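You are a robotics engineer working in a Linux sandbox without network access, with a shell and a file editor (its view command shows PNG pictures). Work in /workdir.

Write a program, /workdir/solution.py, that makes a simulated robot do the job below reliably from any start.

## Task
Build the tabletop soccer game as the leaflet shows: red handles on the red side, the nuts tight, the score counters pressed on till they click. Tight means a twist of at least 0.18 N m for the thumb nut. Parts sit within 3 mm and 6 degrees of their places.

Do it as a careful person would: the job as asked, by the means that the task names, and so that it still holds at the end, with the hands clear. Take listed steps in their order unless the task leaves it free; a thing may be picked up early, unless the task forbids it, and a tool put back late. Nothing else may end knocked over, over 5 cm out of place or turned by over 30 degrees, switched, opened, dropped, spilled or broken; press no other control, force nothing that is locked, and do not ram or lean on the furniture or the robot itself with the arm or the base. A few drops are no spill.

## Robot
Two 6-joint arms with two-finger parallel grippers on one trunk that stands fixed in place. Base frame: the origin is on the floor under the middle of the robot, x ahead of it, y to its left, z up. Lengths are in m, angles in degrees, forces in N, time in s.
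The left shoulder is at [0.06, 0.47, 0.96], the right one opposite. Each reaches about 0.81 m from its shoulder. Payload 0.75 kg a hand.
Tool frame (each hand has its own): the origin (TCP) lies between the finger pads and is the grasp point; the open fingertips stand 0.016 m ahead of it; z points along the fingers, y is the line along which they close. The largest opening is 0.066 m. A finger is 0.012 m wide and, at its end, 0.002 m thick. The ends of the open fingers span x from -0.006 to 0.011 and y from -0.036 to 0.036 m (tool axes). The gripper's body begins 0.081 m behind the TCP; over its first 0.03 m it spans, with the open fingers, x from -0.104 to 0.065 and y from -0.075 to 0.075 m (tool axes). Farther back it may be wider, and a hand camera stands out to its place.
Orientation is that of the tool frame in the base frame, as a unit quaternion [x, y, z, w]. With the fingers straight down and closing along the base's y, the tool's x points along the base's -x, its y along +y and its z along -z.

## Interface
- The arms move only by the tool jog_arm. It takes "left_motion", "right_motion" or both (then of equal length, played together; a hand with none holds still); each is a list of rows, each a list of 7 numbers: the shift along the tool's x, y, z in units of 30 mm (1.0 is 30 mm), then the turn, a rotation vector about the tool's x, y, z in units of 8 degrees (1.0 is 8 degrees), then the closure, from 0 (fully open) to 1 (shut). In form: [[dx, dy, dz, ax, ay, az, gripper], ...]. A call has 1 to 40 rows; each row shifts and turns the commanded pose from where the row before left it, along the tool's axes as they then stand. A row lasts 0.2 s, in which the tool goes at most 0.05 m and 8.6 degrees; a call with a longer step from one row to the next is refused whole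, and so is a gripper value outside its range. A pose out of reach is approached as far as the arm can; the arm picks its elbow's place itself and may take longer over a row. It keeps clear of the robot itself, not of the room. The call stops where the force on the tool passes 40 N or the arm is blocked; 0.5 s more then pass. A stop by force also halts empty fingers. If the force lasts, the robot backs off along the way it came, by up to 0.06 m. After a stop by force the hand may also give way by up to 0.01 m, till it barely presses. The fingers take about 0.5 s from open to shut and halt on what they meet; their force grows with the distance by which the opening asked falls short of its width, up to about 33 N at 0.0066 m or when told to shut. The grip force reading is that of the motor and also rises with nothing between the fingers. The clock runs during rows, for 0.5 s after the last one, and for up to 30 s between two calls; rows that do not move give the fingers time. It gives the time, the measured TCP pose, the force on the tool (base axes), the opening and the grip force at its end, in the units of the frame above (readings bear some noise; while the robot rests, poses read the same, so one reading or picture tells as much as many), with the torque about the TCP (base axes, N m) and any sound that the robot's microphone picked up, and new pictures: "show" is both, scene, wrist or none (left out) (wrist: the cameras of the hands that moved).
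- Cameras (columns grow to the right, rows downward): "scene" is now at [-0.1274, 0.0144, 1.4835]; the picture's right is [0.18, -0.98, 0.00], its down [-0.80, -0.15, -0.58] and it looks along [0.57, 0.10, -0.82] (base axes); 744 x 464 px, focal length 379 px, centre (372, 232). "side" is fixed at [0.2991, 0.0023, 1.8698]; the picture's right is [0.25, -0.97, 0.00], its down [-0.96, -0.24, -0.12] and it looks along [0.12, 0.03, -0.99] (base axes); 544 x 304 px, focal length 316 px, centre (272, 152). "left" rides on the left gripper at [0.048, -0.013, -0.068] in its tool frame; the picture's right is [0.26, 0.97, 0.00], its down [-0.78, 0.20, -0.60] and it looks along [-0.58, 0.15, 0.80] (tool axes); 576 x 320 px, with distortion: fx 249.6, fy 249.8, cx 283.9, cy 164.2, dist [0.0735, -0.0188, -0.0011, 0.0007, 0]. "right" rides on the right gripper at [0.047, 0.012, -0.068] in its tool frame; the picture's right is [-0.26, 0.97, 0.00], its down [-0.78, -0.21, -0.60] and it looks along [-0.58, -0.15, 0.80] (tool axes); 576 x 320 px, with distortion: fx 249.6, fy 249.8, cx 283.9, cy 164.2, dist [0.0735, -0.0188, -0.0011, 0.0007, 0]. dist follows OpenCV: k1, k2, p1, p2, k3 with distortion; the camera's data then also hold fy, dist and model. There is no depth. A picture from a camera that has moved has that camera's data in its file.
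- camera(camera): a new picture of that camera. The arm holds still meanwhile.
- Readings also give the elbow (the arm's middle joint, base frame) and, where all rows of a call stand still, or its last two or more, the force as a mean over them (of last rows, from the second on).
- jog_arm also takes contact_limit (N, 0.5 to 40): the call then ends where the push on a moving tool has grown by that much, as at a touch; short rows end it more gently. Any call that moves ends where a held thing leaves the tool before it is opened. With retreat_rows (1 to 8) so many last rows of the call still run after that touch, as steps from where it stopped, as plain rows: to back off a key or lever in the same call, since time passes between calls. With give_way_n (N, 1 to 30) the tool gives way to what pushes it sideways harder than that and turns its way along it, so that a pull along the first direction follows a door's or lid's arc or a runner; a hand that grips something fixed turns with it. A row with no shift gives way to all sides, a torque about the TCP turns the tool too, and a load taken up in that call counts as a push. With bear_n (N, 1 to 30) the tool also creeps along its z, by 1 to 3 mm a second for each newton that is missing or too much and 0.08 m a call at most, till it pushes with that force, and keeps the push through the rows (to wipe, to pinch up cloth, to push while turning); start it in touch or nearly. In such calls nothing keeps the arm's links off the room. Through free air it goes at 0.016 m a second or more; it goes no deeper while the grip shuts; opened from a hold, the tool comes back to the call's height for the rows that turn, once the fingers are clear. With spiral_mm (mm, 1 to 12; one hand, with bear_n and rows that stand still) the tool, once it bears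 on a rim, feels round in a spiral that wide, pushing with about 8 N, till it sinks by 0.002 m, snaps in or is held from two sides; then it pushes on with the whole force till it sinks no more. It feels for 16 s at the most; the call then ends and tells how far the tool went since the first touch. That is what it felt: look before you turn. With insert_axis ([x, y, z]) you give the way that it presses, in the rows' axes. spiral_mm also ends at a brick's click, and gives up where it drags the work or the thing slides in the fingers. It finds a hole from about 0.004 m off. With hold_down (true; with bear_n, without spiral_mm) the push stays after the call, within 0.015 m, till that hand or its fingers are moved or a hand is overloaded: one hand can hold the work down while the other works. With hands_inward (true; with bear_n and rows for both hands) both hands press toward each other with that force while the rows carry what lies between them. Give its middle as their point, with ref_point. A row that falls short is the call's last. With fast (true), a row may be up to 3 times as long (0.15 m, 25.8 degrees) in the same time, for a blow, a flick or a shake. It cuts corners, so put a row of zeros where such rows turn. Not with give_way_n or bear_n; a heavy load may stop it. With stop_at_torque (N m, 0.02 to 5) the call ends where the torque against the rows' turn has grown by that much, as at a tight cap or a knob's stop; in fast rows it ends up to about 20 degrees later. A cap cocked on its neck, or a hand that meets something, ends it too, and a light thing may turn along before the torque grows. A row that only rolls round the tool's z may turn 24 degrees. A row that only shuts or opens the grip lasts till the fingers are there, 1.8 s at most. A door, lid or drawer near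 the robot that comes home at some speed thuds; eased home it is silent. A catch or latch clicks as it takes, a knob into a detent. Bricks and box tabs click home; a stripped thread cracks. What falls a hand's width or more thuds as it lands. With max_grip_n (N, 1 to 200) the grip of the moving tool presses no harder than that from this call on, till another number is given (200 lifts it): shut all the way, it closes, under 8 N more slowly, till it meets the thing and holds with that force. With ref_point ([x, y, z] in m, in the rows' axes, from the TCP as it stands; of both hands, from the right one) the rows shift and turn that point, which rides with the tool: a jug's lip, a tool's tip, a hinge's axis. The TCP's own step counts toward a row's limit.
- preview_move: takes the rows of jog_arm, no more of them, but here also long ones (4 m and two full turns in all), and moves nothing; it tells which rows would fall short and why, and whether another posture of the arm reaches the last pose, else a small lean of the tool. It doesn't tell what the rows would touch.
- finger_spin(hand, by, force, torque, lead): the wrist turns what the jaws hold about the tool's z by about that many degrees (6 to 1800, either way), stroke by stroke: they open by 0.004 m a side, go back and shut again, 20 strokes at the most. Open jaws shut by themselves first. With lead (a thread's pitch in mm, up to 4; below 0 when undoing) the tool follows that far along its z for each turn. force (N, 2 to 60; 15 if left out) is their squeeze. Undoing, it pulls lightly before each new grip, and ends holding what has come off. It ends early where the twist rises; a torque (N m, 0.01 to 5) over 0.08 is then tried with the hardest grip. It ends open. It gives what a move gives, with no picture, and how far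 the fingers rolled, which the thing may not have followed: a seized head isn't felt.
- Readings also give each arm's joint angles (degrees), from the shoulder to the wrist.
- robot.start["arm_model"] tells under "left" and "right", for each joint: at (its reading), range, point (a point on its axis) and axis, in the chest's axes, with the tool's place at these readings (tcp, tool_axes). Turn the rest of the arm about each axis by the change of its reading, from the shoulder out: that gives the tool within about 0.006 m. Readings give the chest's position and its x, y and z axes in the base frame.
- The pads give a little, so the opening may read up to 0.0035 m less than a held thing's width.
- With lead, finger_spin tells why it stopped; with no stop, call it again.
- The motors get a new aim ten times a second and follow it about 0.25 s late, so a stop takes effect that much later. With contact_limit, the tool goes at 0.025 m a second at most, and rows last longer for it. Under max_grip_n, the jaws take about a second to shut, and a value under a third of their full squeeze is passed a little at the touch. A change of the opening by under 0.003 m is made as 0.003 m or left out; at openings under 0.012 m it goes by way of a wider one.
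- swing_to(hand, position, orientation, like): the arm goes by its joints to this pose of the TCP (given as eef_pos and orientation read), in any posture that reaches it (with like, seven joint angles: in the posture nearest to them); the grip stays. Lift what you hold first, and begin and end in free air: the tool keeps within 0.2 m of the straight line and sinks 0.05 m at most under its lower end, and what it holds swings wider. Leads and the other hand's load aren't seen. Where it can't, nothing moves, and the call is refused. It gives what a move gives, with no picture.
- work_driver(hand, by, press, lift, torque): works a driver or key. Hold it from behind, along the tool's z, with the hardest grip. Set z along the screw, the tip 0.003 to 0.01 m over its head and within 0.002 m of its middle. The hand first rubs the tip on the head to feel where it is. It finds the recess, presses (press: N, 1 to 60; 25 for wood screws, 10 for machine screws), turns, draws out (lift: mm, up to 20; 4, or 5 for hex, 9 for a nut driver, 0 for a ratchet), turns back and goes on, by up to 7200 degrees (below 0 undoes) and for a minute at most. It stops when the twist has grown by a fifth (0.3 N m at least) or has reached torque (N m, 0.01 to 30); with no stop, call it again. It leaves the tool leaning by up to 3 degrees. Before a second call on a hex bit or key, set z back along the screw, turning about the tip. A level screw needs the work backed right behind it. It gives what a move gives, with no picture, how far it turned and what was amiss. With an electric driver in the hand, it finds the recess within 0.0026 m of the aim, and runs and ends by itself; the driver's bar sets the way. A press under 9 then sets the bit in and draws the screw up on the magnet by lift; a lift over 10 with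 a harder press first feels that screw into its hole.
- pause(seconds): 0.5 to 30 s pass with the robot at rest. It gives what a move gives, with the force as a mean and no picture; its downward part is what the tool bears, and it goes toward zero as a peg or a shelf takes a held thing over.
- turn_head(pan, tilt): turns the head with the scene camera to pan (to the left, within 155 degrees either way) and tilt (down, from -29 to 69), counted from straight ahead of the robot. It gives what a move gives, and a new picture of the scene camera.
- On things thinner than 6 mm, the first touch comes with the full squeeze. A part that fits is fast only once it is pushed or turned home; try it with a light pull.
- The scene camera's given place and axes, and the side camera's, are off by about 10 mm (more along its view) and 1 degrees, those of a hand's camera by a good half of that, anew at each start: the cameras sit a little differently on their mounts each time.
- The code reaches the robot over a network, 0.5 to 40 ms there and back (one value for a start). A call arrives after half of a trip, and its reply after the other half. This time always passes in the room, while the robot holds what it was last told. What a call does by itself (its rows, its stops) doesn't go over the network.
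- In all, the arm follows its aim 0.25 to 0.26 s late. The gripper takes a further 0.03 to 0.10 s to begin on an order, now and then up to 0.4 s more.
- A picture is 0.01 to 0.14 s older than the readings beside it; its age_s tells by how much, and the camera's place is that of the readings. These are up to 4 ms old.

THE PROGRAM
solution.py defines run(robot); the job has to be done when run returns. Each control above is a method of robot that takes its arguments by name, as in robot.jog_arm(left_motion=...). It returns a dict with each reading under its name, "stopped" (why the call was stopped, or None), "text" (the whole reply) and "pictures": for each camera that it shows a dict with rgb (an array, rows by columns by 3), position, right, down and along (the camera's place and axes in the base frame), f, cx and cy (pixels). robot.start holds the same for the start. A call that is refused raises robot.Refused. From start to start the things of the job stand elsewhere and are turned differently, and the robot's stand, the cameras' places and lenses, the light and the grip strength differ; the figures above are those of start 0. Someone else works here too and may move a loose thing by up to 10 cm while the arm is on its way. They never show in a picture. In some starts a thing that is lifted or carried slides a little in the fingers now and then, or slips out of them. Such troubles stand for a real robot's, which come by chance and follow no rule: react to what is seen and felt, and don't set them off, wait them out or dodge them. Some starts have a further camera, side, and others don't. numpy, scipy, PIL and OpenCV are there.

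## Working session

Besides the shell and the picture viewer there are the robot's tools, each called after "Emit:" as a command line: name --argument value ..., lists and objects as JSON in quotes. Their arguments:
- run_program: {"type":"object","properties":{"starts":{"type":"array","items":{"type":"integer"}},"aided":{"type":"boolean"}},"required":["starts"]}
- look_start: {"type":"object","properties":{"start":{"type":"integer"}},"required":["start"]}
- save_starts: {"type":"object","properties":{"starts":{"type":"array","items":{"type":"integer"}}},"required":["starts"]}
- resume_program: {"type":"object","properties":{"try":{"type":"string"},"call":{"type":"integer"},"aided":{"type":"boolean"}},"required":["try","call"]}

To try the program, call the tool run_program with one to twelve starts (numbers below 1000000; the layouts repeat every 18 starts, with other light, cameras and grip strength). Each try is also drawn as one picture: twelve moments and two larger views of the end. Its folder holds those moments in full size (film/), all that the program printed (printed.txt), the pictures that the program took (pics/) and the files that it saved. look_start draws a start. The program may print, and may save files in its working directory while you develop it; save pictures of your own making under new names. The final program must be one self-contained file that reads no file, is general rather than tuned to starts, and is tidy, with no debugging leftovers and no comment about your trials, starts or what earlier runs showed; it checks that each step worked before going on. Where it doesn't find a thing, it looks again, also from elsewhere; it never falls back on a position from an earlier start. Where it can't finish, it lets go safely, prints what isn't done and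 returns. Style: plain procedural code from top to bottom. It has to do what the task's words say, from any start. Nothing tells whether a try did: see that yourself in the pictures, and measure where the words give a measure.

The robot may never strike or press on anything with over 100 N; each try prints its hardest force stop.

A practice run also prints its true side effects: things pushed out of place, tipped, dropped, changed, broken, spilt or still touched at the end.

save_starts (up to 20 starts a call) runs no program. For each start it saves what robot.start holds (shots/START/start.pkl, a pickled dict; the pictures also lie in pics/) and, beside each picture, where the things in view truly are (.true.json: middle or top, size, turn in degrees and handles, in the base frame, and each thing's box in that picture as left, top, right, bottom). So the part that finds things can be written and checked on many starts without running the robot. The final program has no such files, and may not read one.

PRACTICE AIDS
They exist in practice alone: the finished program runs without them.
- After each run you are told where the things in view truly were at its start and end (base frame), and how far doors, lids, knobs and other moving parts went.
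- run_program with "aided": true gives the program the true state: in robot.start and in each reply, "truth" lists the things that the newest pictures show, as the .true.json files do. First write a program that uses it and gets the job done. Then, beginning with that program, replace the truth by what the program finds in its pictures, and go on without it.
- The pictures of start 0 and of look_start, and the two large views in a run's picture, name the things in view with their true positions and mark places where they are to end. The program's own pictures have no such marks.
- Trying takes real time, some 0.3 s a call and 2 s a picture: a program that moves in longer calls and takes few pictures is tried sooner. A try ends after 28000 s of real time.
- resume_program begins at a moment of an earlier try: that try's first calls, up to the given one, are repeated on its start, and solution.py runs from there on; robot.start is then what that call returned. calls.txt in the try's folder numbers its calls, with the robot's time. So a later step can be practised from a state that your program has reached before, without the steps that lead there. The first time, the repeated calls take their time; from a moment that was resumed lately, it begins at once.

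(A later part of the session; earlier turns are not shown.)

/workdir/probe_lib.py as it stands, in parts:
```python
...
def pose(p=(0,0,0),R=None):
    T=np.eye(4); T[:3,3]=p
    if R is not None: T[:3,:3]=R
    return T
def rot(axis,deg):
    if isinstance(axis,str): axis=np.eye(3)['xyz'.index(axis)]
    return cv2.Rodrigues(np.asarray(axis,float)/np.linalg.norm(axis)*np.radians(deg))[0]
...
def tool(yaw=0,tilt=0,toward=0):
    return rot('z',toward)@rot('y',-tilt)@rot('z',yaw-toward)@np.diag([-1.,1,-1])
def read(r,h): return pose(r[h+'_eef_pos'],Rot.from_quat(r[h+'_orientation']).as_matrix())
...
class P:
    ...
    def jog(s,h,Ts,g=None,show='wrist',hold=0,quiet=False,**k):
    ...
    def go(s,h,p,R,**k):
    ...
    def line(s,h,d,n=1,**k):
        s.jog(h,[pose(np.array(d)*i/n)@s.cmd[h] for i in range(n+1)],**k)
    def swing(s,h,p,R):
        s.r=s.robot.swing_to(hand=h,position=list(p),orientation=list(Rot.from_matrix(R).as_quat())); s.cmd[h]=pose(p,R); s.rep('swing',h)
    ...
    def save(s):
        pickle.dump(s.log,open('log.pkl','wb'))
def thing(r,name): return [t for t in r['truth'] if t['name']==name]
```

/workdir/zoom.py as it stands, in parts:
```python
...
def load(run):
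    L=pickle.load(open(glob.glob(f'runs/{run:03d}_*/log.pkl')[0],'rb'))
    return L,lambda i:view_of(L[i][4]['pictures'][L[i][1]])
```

View /workdir/v/a.png

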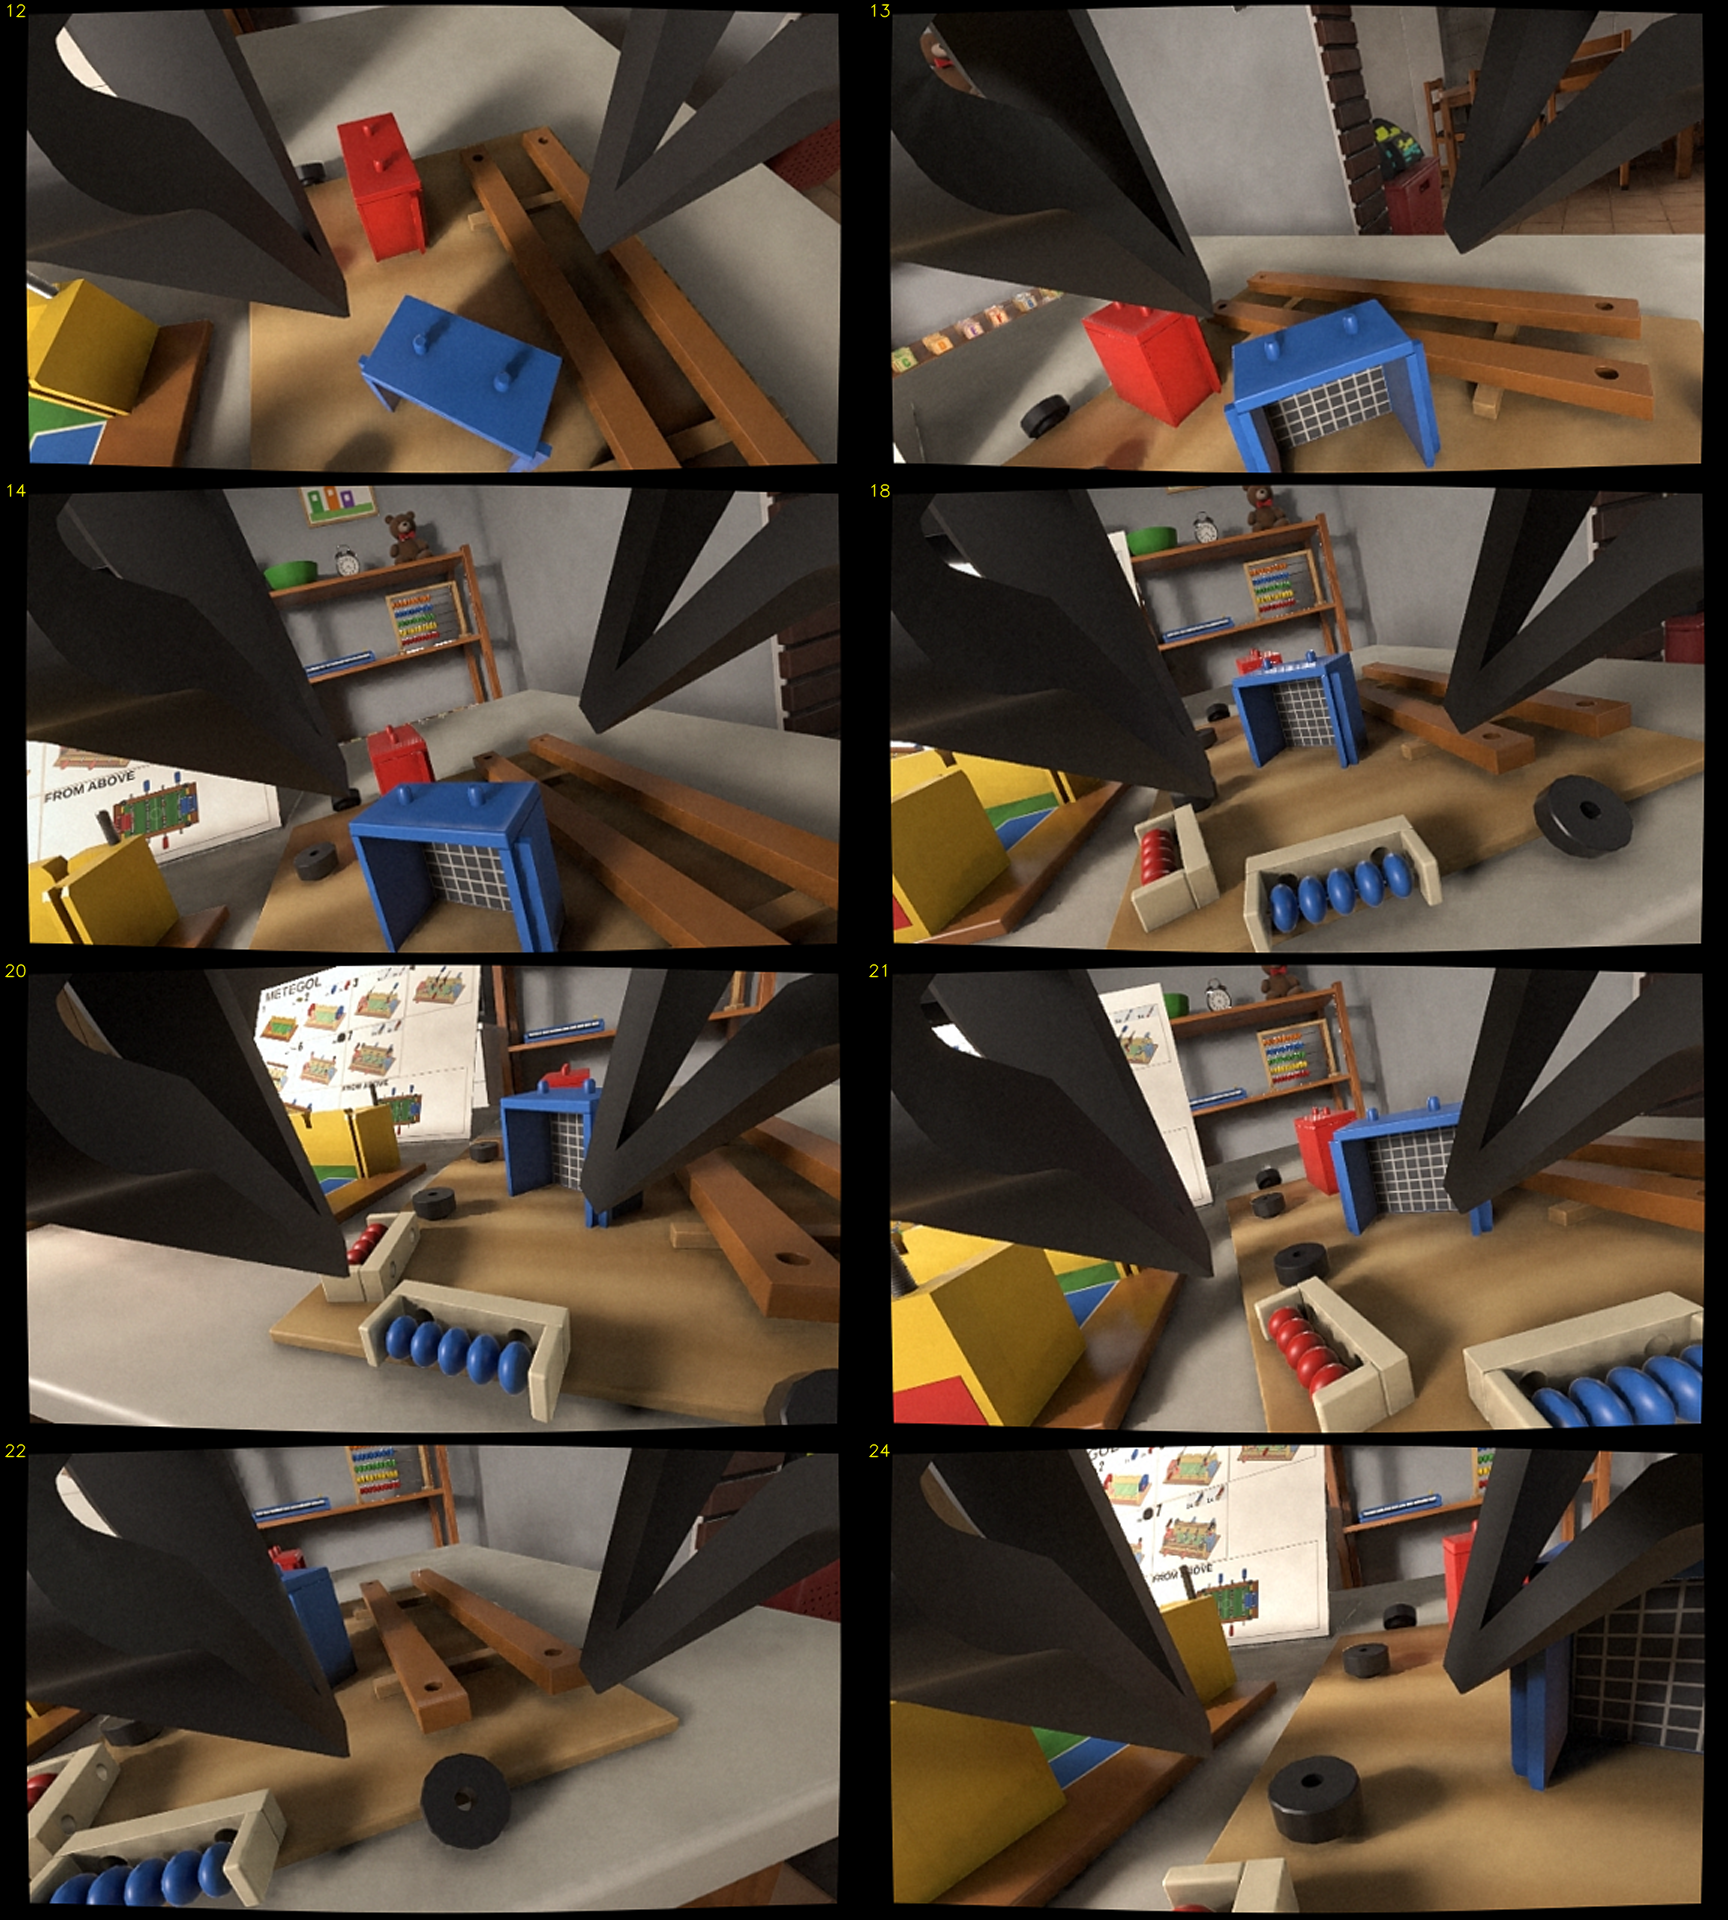

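View /workdir/v/b.png

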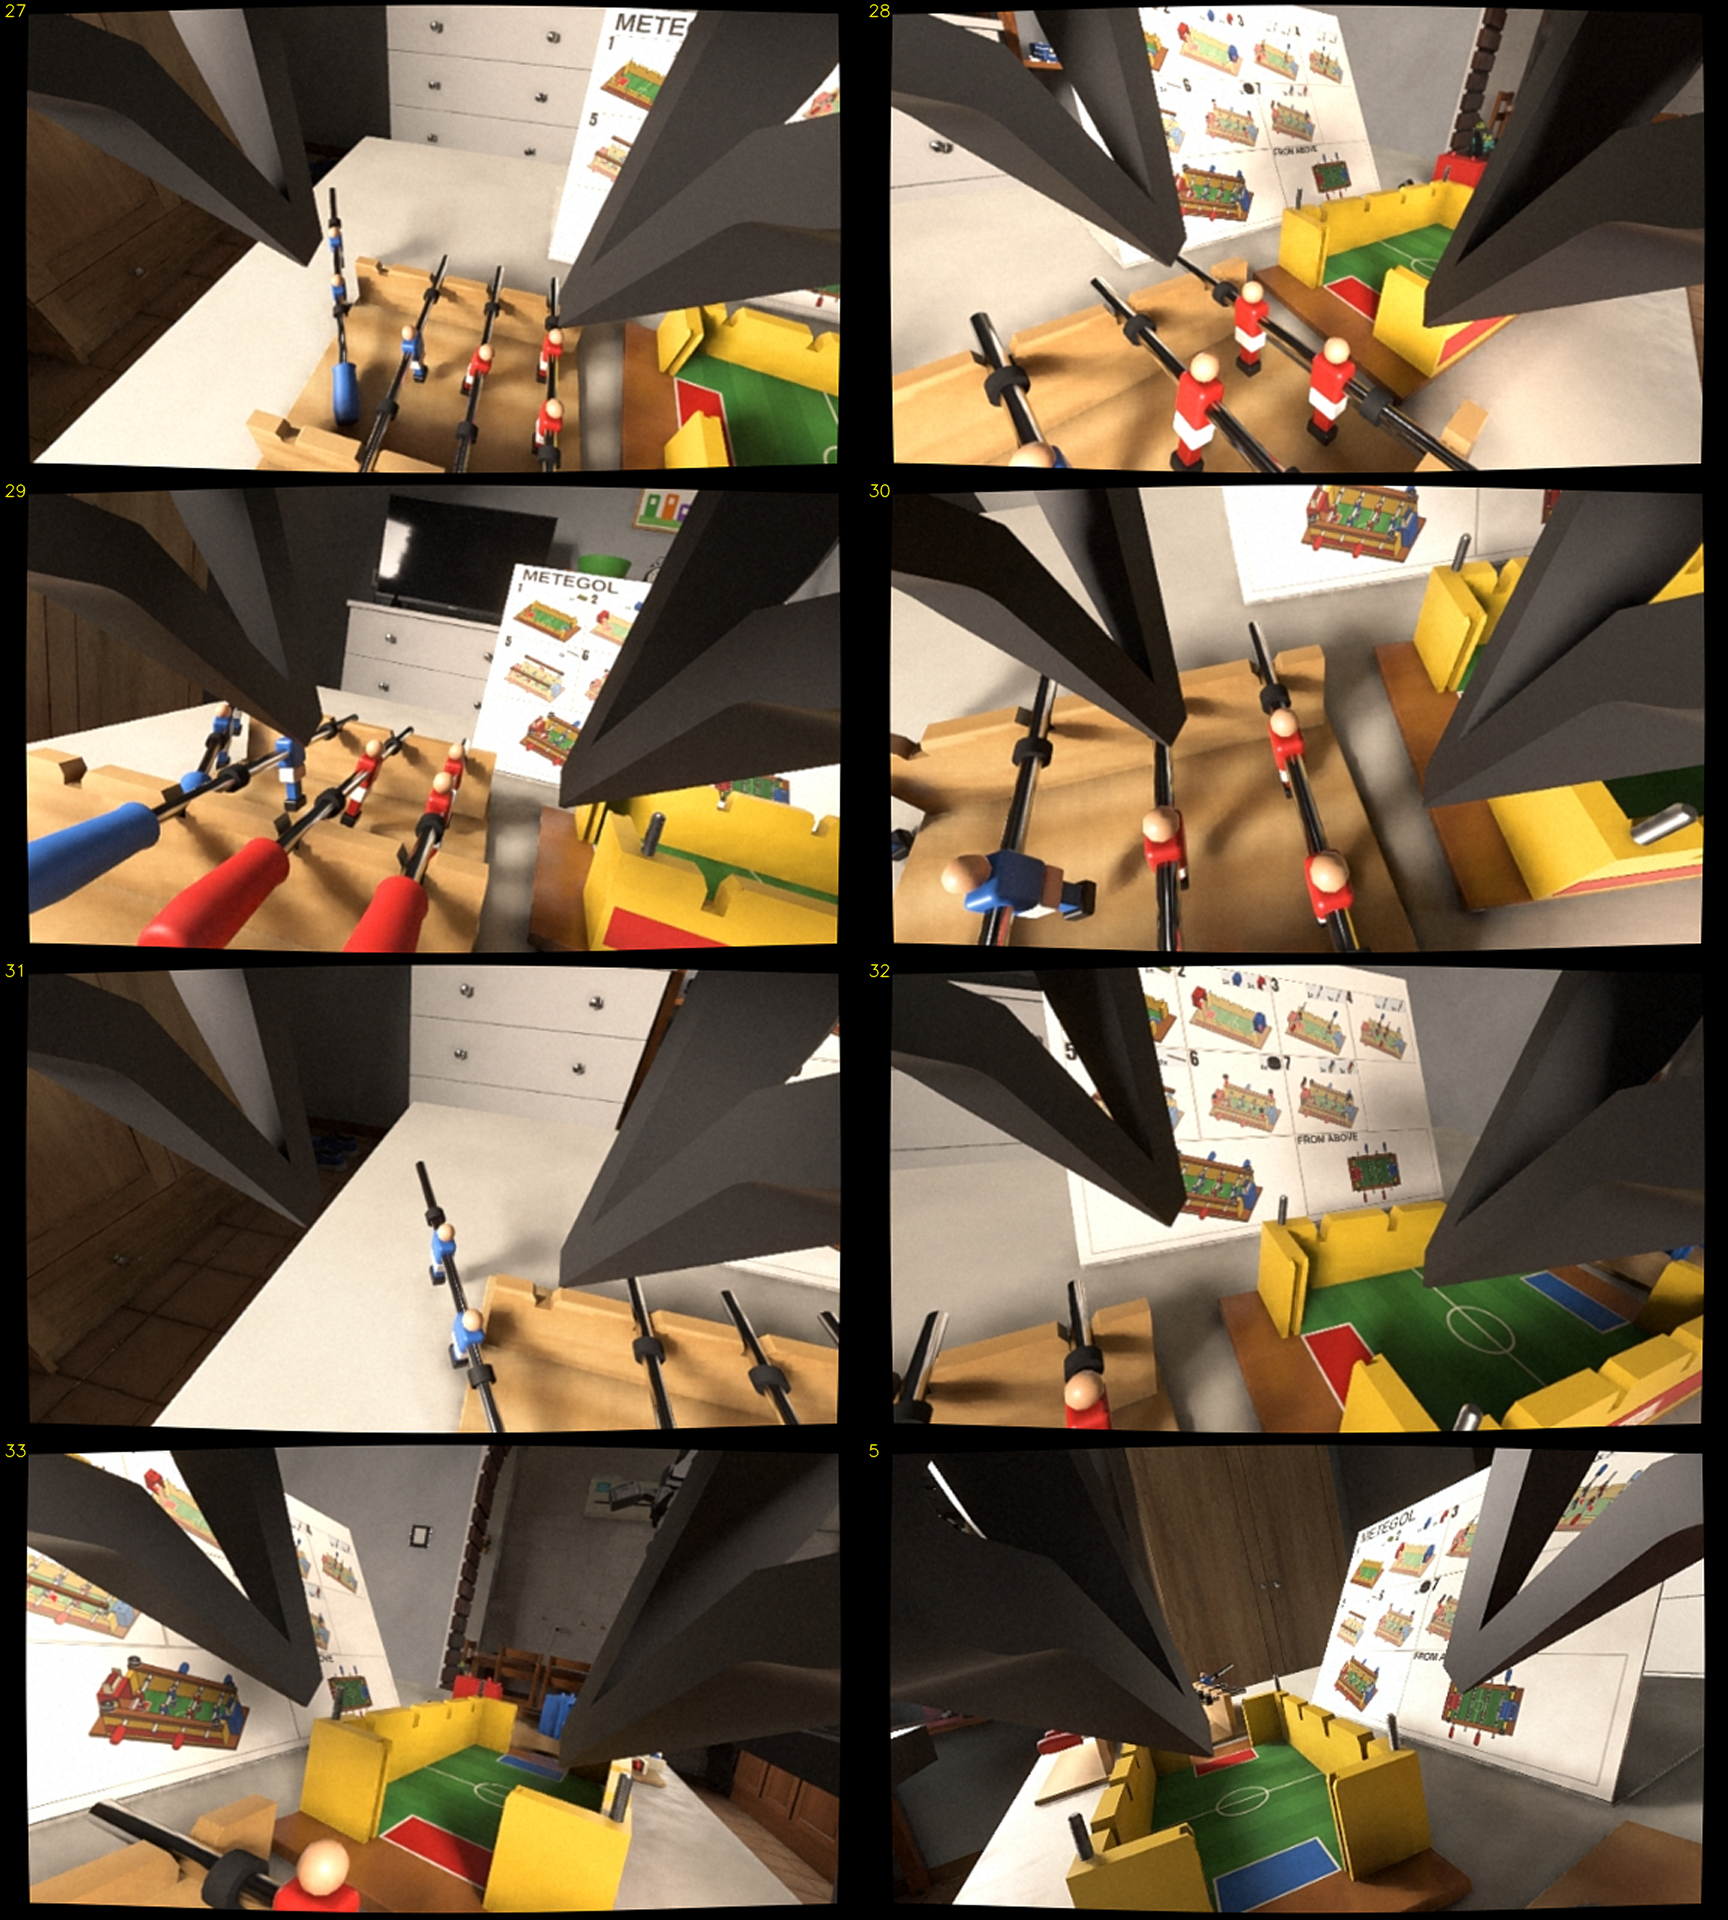

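```bash
cd /workdir; cat > main.py <<'E'
def extra(r): return [l for l in r['text'].split('\n') if l and not l.startswith(('left_','right_','chest','head'))]
def run(robot):
    a=P(robot)
    a.swing('left',[0.3,0.35,1.0],tool(0))
    a.swing('right',[0.3,-0.5,1.05],tool(0))
    h='left'
    def box():
        r=robot.camera(camera='scene'); print([ (t['centre'],t['yaw'],t['tilt']) for t in thing(r,'soccer game box')])
    # contact tests on the bare table
    a.go(h,[.29,.21,.80],tool(0),show=None,g=1)
    for lim in (3,8):
        T0=a.cmd[h]
        a.line(h,[0,0,-.07],n=14,show=None,contact_limit=lim); print(extra(a.r)); print(read(a.r,h)[:3,3])
        a.r=robot.pause(seconds=1); print(read(a.r,h)[:3,3],a.r['left_ft_force'])
        a.cmd[h]=read(a.r,h)
        a.line(h,[0,0,.03],n=3,show=None); print(read(a.r,h)[:3,3])
        a.swing(h,[.29,.21,.80],tool(0))
    a.go(h,[.29,.21,.775],tool(0),show=None)
    for i in range(16):
        a.line(h,[0,0,-.003],show=None,hold=2); print(read(a.r,h)[:3,3])
        if a.r['stopped']: break
    a.swing(h,[.29,.21,.80],tool(0))
    for b in (5,15,30):
        a.go(h,[.29,.21,.765],tool(0),show=None)
        a.line(h,[0,0,0],show=None,hold=12,bear_n=b); print(extra(a.r)); print(read(a.r,h)[:3,3])
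        a.r=robot.pause(seconds=1); print(read(a.r,h)[:3,3],a.r['left_ft_force'])
        a.cmd[h]=read(a.r,h)
        a.line(h,[0,0,.03],n=3,show=None); print(read(a.r,h)[:3,3])
        a.swing(h,[.29,.21,.80],tool(0))
    a.go(h,[.29,.21,.92],tool(0),show=None,g=0)
    a.go(h,[.364,.143,.90],tool(-90),show='wrist',g=0)
    a.line(h,[0,0,-.10],n=6)
    a.line(h,[0,0,0],g=1,hold=5,show=None); print(extra(a.r))
    box()
    a.line(h,[-.06,0,0],n=8); box()
    a.line(h,[0,-.04,0],n=8); box()
    T=a.cmd[h]; c=T[:3,3]+[.05,-.03,0]
    a.jog(h,[pose(c)@pose(R=rot('z',-2*i))@pose(-c)@T for i in range(21)]); box()
    a.line(h,[0,0,.02],n=4); box()
    a.line(h,[0,0,-.02],n=4); box()
    a.line(h,[0,0,0],g=.3,hold=5,show=None)
    a.line(h,[0,0,.12],n=6); box()
    a.save()
E
cat probe_lib.py main.py > solution.py
```

```text
(no output)
```

Emit:
run_program --starts '[14]' --aided true

```text
start 14: the program ran to its end; ended at 74 s after 56 calls; force stops 2, the hardest at 57 N; side effects: none; picture: runs/007_start14/film.png
truly, at the start (base frame, m): soccer game box middle [0.445, 0.08, 0.784], turned -90.0 degrees; red keeper rod middle [0.413, 0.375, 0.787], turned -99.0 degrees; blue striker rod middle [0.43, 0.48, 0.787], turned -99.0 degrees; red striker rod middle [0.404, 0.32, 0.787], turned -99.0 degrees; blue keeper rod middle [0.421, 0.426, 0.787], turned -99.0 degrees; red goal middle [0.533, -0.221, 0.783], turned -18.0 degrees; top rail middle [0.435, -0.298, 0.762], turned 0.0 degrees; blue goal middle [0.429, -0.226, 0.783], turned 99.0 degrees; top rail middle [0.435, -0.352, 0.762], turned 0.0 degrees; red score counter middle [0.351, -0.126, 0.756], turned 101.0 degrees; thumb nut middle [0.57, -0.147, 0.755], turned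 -90.0 degrees; thumb nut middle [0.51, -0.147, 0.755], turned -90.0 degrees; blue score counter middle [0.291, -0.231, 0.756], turned -7.0 degrees; thumb nut middle [0.61, -0.303, 0.749], turned -121.0 degrees; thumb nut middle [0.335, -0.195, 0.755], turned -98.0 degrees; soccer parts board middle [0.435, -0.25, 0.748], turned -90.0 degrees
truly, at the end (base frame, m): soccer game box middle [0.401, 0.056, 0.784], turned -103.0 degrees; red keeper rod middle [0.413, 0.375, 0.787], turned -99.0 degrees; blue striker rod middle [0.43, 0.48, 0.787], turned -99.0 degrees; red striker rod middle [0.404, 0.32, 0.787], turned -99.0 degrees; blue keeper rod middle [0.421, 0.426, 0.787], turned -99.0 degrees; red goal middle [0.532, -0.227, 0.783], turned -18.0 degrees; top rail middle [0.434, -0.304, 0.762], turned 0.0 degrees; blue goal middle [0.429, -0.232, 0.783], turned 99.0 degrees; top rail middle [0.434, -0.357, 0.762], turned 0.0 degrees; red score counter middle [0.346, -0.144, 0.756], turned 84.0 degrees; thumb nut middle [0.57, -0.153, 0.755], turned -90.0 degrees; thumb nut middle [0.51, -0.153, 0.755], turned -90.0 degrees; blue score counter middle [0.29, -0.236, 0.756], turned -7.0 degrees; thumb nut middle [0.609, -0.307, 0.749], turned -115.0 degrees; thumb nut middle [0.335, -0.201, 0.755], turned -99.0 degrees; rod rack middle [0.42, 0.4, 0.772], turned -99.0 degrees
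 on the tool passed its limit at 55 N (the readings are from after the stop); the commanded pose is now the measured one']
['clock: 47.1', "left joints allow a turn about the tool's z of: [220.0, -120.0]", 'stops so far: 2, the hardest at 57 N', 'stopped in row 5 (left hand): the force on the tool passed its limit at 55 N (the readings are from after the stop); the commanded pose is now the measured one']
[0.29 0.21 0.76]
[0.29 0.21 0.76] [-1.5, 1.8, -0.3]
31 go l err [-2.7  4.  -9.1] dq [ 0.1   1.38  0.26  0.   -0.42 -0.02] None 49.7 [1.4, -1.4, -4.7] [-0.15, -0.11, 0.03] 0.0
[0.28 0.21 0.78]
32 swing l err [ -7.    6.1 -13.8] dq [-0.17  1.94  0.67 -0.09 -0.42 -0.1 ] None 50.4 [-2.1, 0.5, -3.8] [-0.04, -0.1, 0.0] 0.0
33 go l err [ -3.9   4.1 -14.5] dq [ 0.04  1.61  1.05 -0.14 -0.56  0.33] None 51.8 [-0.4, 0.2, -3.0] [-0.07, -0.13, -0.02] 0.0659
34 go l err [-4.6  2.3 -5.6] dq [-0.27 -0.    1.17  0.09 -0.47 -0.47] None 54.7 [-5.2, 4.4, -0.7] [-0.14, -0.08, 0.05] 0.0659
35 go l err [-2.1  0.3 -1.6] dq [-0.17  0.06  0.28 -0.01 -0.11 -0.24] None 56.4 [-0.8, -1.3, 2.4] [0.07, 0.13, 0.04] 0.0659
36 go l err [-2.2  1.3 -4. ] dq [-0.14  0.34  0.33  0.12 -0.21 -0.29] None 58.5 [0.0, -1.7, 7.7] [0.23, -0.06, 0.06] 0.0118
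['clock: 58.5', "left joints allow a turn about the tool's z of: [130.0, -210.0]", 'stops so far: 2, the hardest at 57 N']
[([0.443, 0.08, 0.784], -90.0, 0)]
37 go l err [ 9.2  5.  -4.5] dq [ 1.17  0.78 -0.28  0.8  -0.54 -0.51] None 60.7 [10.9, -4.5, 4.2] [0.19, -0.17, 0.17] 0.0118
[([0.397, 0.087, 0.784], -88.0, 0)]
38 go l err [ 1.6  9.3 -5.2] dq [ 0.75  0.24  0.83  0.28  0.14 -0.88] None 62.8 [-3.6, 10.7, 1.6] [-0.22, -0.38, 0.31] 0.0122
[([0.391, 0.054, 0.784], -87.0, 0)]
39 go l err [-1.48  5.38 -6.4 ] dq [ 0.31  0.5   0.65 -0.05 -0.2  -4.68] None 67.4 [-1.2, 2.5, 3.3] [0.36, -0.11, 1.1] 0.0198
[([0.404, 0.059, 0.784], -99.0, 0)]
40 go l err [ -2.88   9.98 -22.4 ] dq [ 0.49  2.49  0.86  0.11 -0.78 -3.48] None 68.7 [2.4, 1.1, -6.2] [-0.4, -0.28, 0.81] 0.019
[([0.399, 0.06, 0.786], -102.0, 1)]
41 go l err [ 0.72  7.18 -4.8 ] dq [ 0.63  0.54  0.19  0.1   0.67 -2.77] None 70.0 [-1.0, 6.3, 2.0] [-0.03, -0.1, 0.75] 0.0186
[([0.401, 0.056, 0.785], -103.0, 0)]
42 go l err [-0.88  3.18 -5.2 ] dq [ 0.07  0.63  0.1   0.28  0.16 -0.41] None 72.0 [-1.1, 1.6, 1.0] [0.04, 0.1, 0.07] 0.0466
43 go l err [ -2.18   3.18 -20.2 ] dq [ 0.01  2.41  0.38  0.07 -0.09 -0.23] None 73.7 [-0.2, -1.1, -4.4] [-0.08, -0.08, -0.02] 0.0466
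[([0.401, 0.056, 0.784], -103.0, 0)]
```

```bash
cd /workdir; cut -c1-330 runs/007_start14/printed.txt | head -75; python3 - <<'E'
import pickle,numpy as np
L=pickle.load(open('runs/007_start14/log.pkl','rb'))
for i,(tag,h,T,_,r) in enumerate(L): print(i,np.round(T[:3,3]*1000,1),np.round(np.array(r[h+'_eef_pos'])*1000,1),r[h+'_ft_force'])
E
```

```text
0 swing l err [ 0.7 -1.1 -6.1] dq [-0.14  1.51 -0.2  -0.    0.22  0.09] None 1.7 [3.5, -2.3, 1.0] [0.08, 0.13, 0.0] 0.0659
1 swing r err [ 1.6  0.6 -4.1] dq [ 0.21  1.1  -0.1  -0.02  0.16  0.21] None 3.5 [5.5, 0.2, 3.1] [0.02, 0.15, -0.04] 0.0659
2 go l err [ 0.5  3.1 -1.2] dq [ 0.46  0.03  0.3  -0.14 -0.09  0.57] None 5.6 [0.8, -1.0, 2.5] [0.09, 0.05, 0.0] 0.0
3 go l err [ 0.1  1.1 26.4] dq [ 0.19 -4.48  0.28 -0.17  4.44  0.44] stopped in row 11 (left hand): the force on the tool changed by as much as was asked; the commanded pose now lies on the row's line, as far along as the tool got 8.3 [-2.0, 1.6, 2.1] [-0.14, -0.08, 0.0] 0.0
['clock: 8.3', "left joints allow a turn about the tool's z of: [220.0, -120.0]", "stopped in row 11 (left hand): the force on the tool changed by as much as was asked; the commanded pose now lies on the row's line, as far along as the tool got"]
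['clock: 8.3', "left joints allow a turn about the tool's z of: [220.0, -120.0]", "stopped in row 11 (left hand): the force on the tool changed by as much as was asked; the commanded pose now lies on the row's line, as far along as the tool got"]
[0.29 0.21 0.76]
[0.29 0.21 0.76] [-1.5, 0.9, 0.2]
4 go l err [-3.6  4.4 -7.9] dq [ 0.04  1.22  0.19 -0.01  0.13  0.05] None 11.0 [-0.2, 0.4, -4.7] [-0.12, -0.11, 0.01] 0.0
[0.29 0.22 0.78]
5 swing l err [ -4.8   6.4 -12.7] dq [ 0.14  1.99  0.23 -0.09  0.12  0.21] None 11.7 [0.1, 1.8, -4.4] [-0.11, -0.08, -0.01] 0.0
6 go l err [-0.3  0.5 26.3] dq [-0.01 -4.38  0.1   0.1   4.69 -0.1 ] stopped in row 11 (left hand): the force on the tool changed by as much as was asked; the commanded pose now lies on the row's line, as far along as the tool got 14.4 [-2.5, 1.2, 0.9] [-0.14, -0.13, -0.03] 0.0
['clock: 14.4', "left joints allow a turn about the tool's z of: [220.0, -120.0]", "stopped in row 11 (left hand): the force on the tool changed by as much as was asked; the commanded pose now lies on the row's line, as far along as the tool got"]
['clock: 14.4', "left joints allow a turn about the tool's z of: [220.0, -120.0]", "stopped in row 11 (left hand): the force on the tool changed by as much as was asked; the commanded pose now lies on the row's line, as far along as the tool got"]
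[0.29 0.21 0.76]
[0.29 0.21 0.76] [-1.1, 1.4, 0.0]
7 go l err [-3.1  4.1 -7.8] dq [ 0.07  1.2   0.19 -0.   -0.01  0.07] None 17.1 [-1.2, 0.6, -4.5] [-0.1, -0.08, -0.01] 0.0
[0.29 0.21 0.78]
8 swing l err [ -5.1   5.4 -12.7] dq [ 0.03  1.95  0.31 -0.19 -0.15  0.18] None 17.8 [0.0, -0.9, -3.2] [-0.06, -0.1, -0.03] 0.0
9 go l err [-0.7  0.5  0.4] dq [ 0.03  0.   -0.13 -0.17  0.53  0.17] None 18.6 [0.6, -2.2, 2.6] [0.13, 0.08, -0.04] 0.0
10 go l err [-0.6  0.3 -1.1] dq [ 0.02  0.27 -0.17 -0.18  0.3   0.16] None 19.7 [1.3, -0.2, 2.3] [0.15, 0.09, 0.0] 0.0
[0.29 0.21 0.77]
11 go l err [-1.3  1.1 -1.8] dq [ 0.03  0.33 -0.05 -0.2   0.29  0.19] None 20.8 [-0.1, 0.2, 2.7] [0.1, 0.09, -0.01] 0.0
[0.29 0.21 0.77]
12 go l err [-1.1  0.8 -1.6] dq [ 0.02  0.34 -0.14 -0.2   0.37  0.18] None 21.9 [-0.8, -0.1, 2.2] [0.11, 0.07, 0.03] 0.0
[0.29 0.21 0.76]
13 go l err [-1.3  0.9 -1.5] dq [ 0.    0.3  -0.1  -0.2   0.36  0.17] None 23.0 [-0.3, 0.4, 2.4] [0.12, 0.09, -0.03] 0.0
[0.29 0.21 0.76]
14 go l err [-1.2  1.2 -0.7] dq [ 0.05  0.15 -0.06 -0.2   0.48  0.22] None 24.1 [-1.0, -1.1, 2.8] [0.11, 0.06, -0.04] 0.0
[0.29 0.21 0.76]
15 go l err [-1.2  1.2 -0.7] dq [ 0.05  0.15 -0.06 -0.21  0.48  0.22] None 25.2 [-0.7, 1.1, 7.9] [0.14, 0.1, 0.0] 0.0
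[0.29 0.21 0.76]
16 go l err [-1.1  1.2  2.3] dq [ 0.11 -0.38 -0.   -0.34  0.85  0.39] None 26.4 [-1.7, 3.2, 17.0] [0.22, 0.14, -0.01] 0.0
[0.29 0.21 0.76]
17 go l err [-1.1  1.1  5.2] dq [ 0.09 -0.86 -0.   -0.34  1.33  0.38] None 27.5 [-5.2, 6.1, 26.2] [0.29, 0.17, -0.03] 0.0
[0.29 0.21 0.76]
18 go l err [-1.   1.1  8.1] dq [ 0.06 -1.37  0.06 -0.19  1.7   0.21] None 28.6 [-7.6, 9.4, 35.1] [0.37, 0.21, 0.05] 0.0
[0.29 0.21 0.76]
19 go l err [-0.9  2.4 11.1] dq [ 0.31 -1.91  0.18 -0.49  2.29  0.61] stopped in row 3 (left hand): the force on the tool passed its limit at 57 N (the readings are from after the stop); the commanded pose is now the measured one 29.5 [-6.9, 8.3, 21.1] [0.17, 0.06, -0.02] 0.0022
['clock: 29.5', "left joints allow a turn about the tool's z of: [220.0, -120.0]", 'stops so far: 1, the hardest at 57 N', 'stopped in row 3 (left hand): the force on the tool passed its limit at 57 N (the readings are from after the stop); the commanded pose is now the measured one']
[0.29 0.21 0.76]
20 swing l err [ -4.7   6.  -13.7] dq [ 0.19  1.97  0.56 -0.29 -0.68  0.3 ] None 30.4 [1.1, 0.6, -3.5] [-0.13, -0.07, 0.01] 0.0
21 go l err [ 0.1  1.2 -0.4] dq [ 0.2   0.07  0.   -0.17  0.17  0.22] None 31.2 [0.7, 0.2, 2.5] [0.09, 0.11, 0.03] 0.0
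22 go l err [-0.7  1.3 -8.5] dq [ 0.02  1.4   0.01  0.1  -1.   -0.17] None 34.3 [-2.1, 3.4, 8.8] [0.12, 0.09, 0.05] 0.0
['clock: 34.3', "left joints allow a turn about the tool's z of: [220.0, -120.0]", 'stops so far: 1, the hardest at 57 N']
[0.29 0.21 0.76]
[0.29 0.21 0.76] [-0.1, 3.7, 11.8]
23 go l err [ -4.8   4.7 -12.9] dq [ 0.03  1.97  0.36 -0.29 -0.63  0.37] None 36.9 [0.0, -0.2, -4.1] [-0.1, -0.13, -0.02] 0.0
[0.28 0.22 0.77]
24 swing l err [ -5.4   6.3 -13.1] dq [ 0.05  1.87  0.57 -0.06 -0.42  0.21] None 37.7 [0.9, -0.7, -4.1] [-0.15, -0.06, 0.03] 0.0
25 go l err [-1.7  0.6  0.1] dq [-0.13 -0.   -0.03 -0.05  0.51 -0.2 ] None 38.4 [0.2, 0.1, 2.4] [0.1, 0.09, 0.02] 0.0
26 go l err [-1.7  0.3 -8.8] dq [-0.17  1.43  0.05 -0.04 -1.16 -0.14] None 41.5 [-5.1, 7.5, 22.0] [0.11, 0.06, 0.02] 0.0
['clock: 41.5', "left joints allow a turn about the tool's z of: [220.0, -120.0]", 'stops so far: 1, the hardest at 57 N']
[0.29 0.21 0.76]
[0.29 0.21 0.76] [-4.8, 6.5, 22.0]
27 go l err [ -4.9   5.2 -17.6] dq [-0.1   2.89  0.08  0.15 -0.78 -0.34] None 44.1 [0.8, 0.1, -5.0] [-0.09, -0.09, 0.0] 0.0
[0.28 0.22 0.77]
28 swing l err [ -6.4   5.5 -13.6] dq [-0.25  2.09  0.33  0.13 -0.06 -0.46] None 44.9 [-0.9, 0.5, -3.9] [-0.11, -0.11, 0.02] 0.0
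29 go l err [-2.5  0.7  0.4] dq [-0.27 -0.15  0.17  0.09  0.39 -0.34] None 45.6 [0.6, -1.3, 1.4] [0.08, 0.06, 0.05] 0.0
30 go l err [-2.8  0.8 -8.6] dq [-0.29  1.31  0.24  0.1  -1.14 -0.37] stopped in row 5 (left hand): the force on the tool passed its limit at 55 N (the readings are from after the stop); the commanded pose is now the measured one 47.1 [-3.1, 1.5, 2.7] [-0.09, -0.11, -0.04] 0.0
['clock: 47.1', "left joints allow a turn about the tool's z of: [220.0, -120.0]", 'stops so far: 2, the hardest at 57 N', 'stopped in row 5 (left hand): the force on the tool passed its limit at 55 N (the readings are from after the stop); the commanded pose is now the measured one']
['clock: 47.1', "left joints allow a turn about the tool's z of: [220.0, -120.0]", 'stops so far: 2, the hardest at 57 N', 'stopped in row 5 (left hand): the force on the tool passed its limit at 55 N (the readings are from after the stop); the commanded pose is now the measured one']
[0.29 0.21 0.76]
[0.29 0.21 0.76] [-1.5, 1.8, -0.3]
31 go l err [-2.7  4.  -9.1] dq [ 0.1   1.38  0.26  0.   -0.42 -0.02] None 49.7 [1.4, -1.4, -4.7] [-0.15, -0.11, 0.03] 0.0
[0.28 0.21 0.78]
32 swing l err [ -7.    6.1 -13.8] dq [-0.17  1.94  0.67 -0.09 -0.42 -0.1 ] None 50.4 [-2.1, 0.5, -3.8] [-0.04, -0.1, 0.0] 0.0
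33 go l err [ -3.9   4.1 -14.5] dq [ 0.04  1.61  1.05 -0.14 -0.56  0.33] None 51.8 [-0.4, 0.2, -3.0] [-0.07, -0.13, -0.02] 0.0659
34 go l err [-4.6  2.3 -5.6] dq [-0.27 -0.    1.17  0.09 -0.47 -0.47] None 54.7 [-5.2, 4.4, -0.7] [-0.14, -0.08, 0.05] 0.0659
35 go l err [-2.1  0.3 -1.6] dq [-0.17  0.06  0.28 -0.01 -0.11 -0.24] None 56.4 [-0.8, -1.3, 2.4] [0.07, 0.13, 0.04] 0.0659
36 go l err [-2.2  1.3 -4. ] dq [-0.14  0.34  0.33  0.12 -0.21 -0.29] None 58.5 [0.0, -1.7, 7.7] [0.23, -0.06, 0.06] 0.0118
['clock: 58.5', "left joints allow a turn about the tool's z of: [130.0, -210.0]", 'stops so far: 2, the hardest at 57 N']
[([0.443, 0.08, 0.784], -90.0, 0)]
37 go l err [ 9.2  5.  -4.5] dq [ 1.17  0.78 -0.28  0.8  -0.54 -0.51] None 60.7 [10.9, -4.5, 4.2] [0.19, -0.17, 0.17] 0.0118
[([0.397, 0.087, 0.784], -88.0, 0)]
0 [ 300.  350. 1000.] [300.7 348.9 993.9] [3.5, -2.3, 1.0]
1 [ 300. -500. 1050.] [ 301.6 -499.4 1045.9] [5.5, 0.2, 3.1]
2 [290. 210. 800.] [290.5 213.1 798.8] [0.8, -1.0, 2.5]
3 [290. 210. 730.] [290.1 211.1 756.4] [-2.0, 1.6, 2.1]
4 [290.1 211.  786.5] [286.5 215.4 778.6] [-0.2, 0.4, -4.7]
5 [290. 210. 800.] [285.2 216.4 787.3] [0.1, 1.8, -4.4]
6 [290. 210. 730.] [289.7 210.5 756.3] [-2.5, 1.2, 0.9]
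7 [289.7 210.5 786.4] [286.6 214.6 778.6] [-1.2, 0.6, -4.5]
8 [290. 210. 800.] [284.9 215.4 787.3] [0.0, -0.9, -3.2]
9 [290. 210. 775.] [289.3 210.5 775.4] [0.6, -2.2, 2.6]
10 [290. 210. 772.] [289.4 210.3 770.9] [1.3, -0.2, 2.3]
11 [290. 210. 769.] [288.7 211.1 767.2] [-0.1, 0.2, 2.7]
12 [290. 210. 766.] [288.9 210.8 764.4] [-0.8, -0.1, 2.2]
13 [290. 210. 763.] [288.7 210.9 761.5] [-0.3, 0.4, 2.4]
14 [290. 210. 760.] [288.8 211.2 759.3] [-1.0, -1.1, 2.8]
15 [290. 210. 757.] [288.8 211.2 756.3] [-0.7, 1.1, 7.9]
16 [290. 210. 754.] [288.9 211.2 756.3] [-1.7, 3.2, 17.0]
17 [290. 210. 751.] [288.9 211.1 756.2] [-5.2, 6.1, 26.2]
18 [290. 210. 748.] [289.  211.1 756.1] [-7.6, 9.4, 35.1]
19 [290. 210. 745.] [289.1 212.4 756.1] [-6.9, 8.3, 21.1]
20 [290. 210. 800.] [285.3 216.  786.3] [1.1, 0.6, -3.5]
21 [290. 210. 765.] [290.1 211.2 764.6] [0.7, 0.2, 2.5]
22 [290. 210. 765.] [289.3 211.3 756.5] [-2.1, 3.4, 8.8]
23 [289.4 211.3 786.5] [284.6 216.  773.6] [0.0, -0.2, -4.1]
24 [290. 210. 800.] [284.6 216.3 786.9] [0.9, -0.7, -4.1]
25 [290. 210. 765.] [288.3 210.6 765.1] [0.2, 0.1, 2.4]
26 [290. 210. 765.] [288.3 210.3 756.2] [-5.1, 7.5, 22.0]
27 [288.3 210.3 786.2] [283.4 215.5 768.6] [0.8, 0.1, -5.0]
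28 [290. 210. 800.] [283.6 215.5 786.4] [-0.9, 0.5, -3.9]
29 [290. 210. 765.] [287.5 210.7 765.4] [0.6, -1.3, 1.4]
30 [290. 210. 765.] [287.2 210.8 756.4] [-3.1, 1.5, 2.7]
31 [287.2 210.7 786.5] [284.5 214.7 777.4] [1.4, -1.4, -4.7]
32 [290. 210. 800.] [283.  216.1 786.2] [-2.1, 0.5, -3.8]
33 [290. 210. 920.] [286.1 214.1 905.5] [-0.4, 0.2, -3.0]
34 [364. 143. 900.] [359.4 145.3 894.4] [-5.2, 4.4, -0.7]
35 [364. 143. 800.] [361.9 143.3 798.4] [-0.8, -1.3, 2.4]
36 [364. 143. 800.] [361.8 144.3 796. ] [0.0, -1.7, 7.7]
37 [304. 143. 800.] [313.2 148.  795.5] [10.9, -4.5, 4.2]
38 [304. 103. 800.] [305.6 112.3 794.8] [-3.6, 10.7, 1.6]
39 [335.  128.1 800. ] [333.5 133.5 793.6] [-1.2, 2.5, 3.3]
40 [335.  128.1 820. ] [332.1 138.1 797.6] [2.4, 1.1, -6.2]
41 [335.  128.1 800. ] [335.7 135.3 795.2] [-1.0, 6.3, 2.0]
42 [335.  128.1 800. ] [334.1 131.3 794.8] [-1.1, 1.6, 1.0]
43 [335.  128.1 920. ] [332.8 131.3 899.8] [-0.2, -1.1, -4.4]
```

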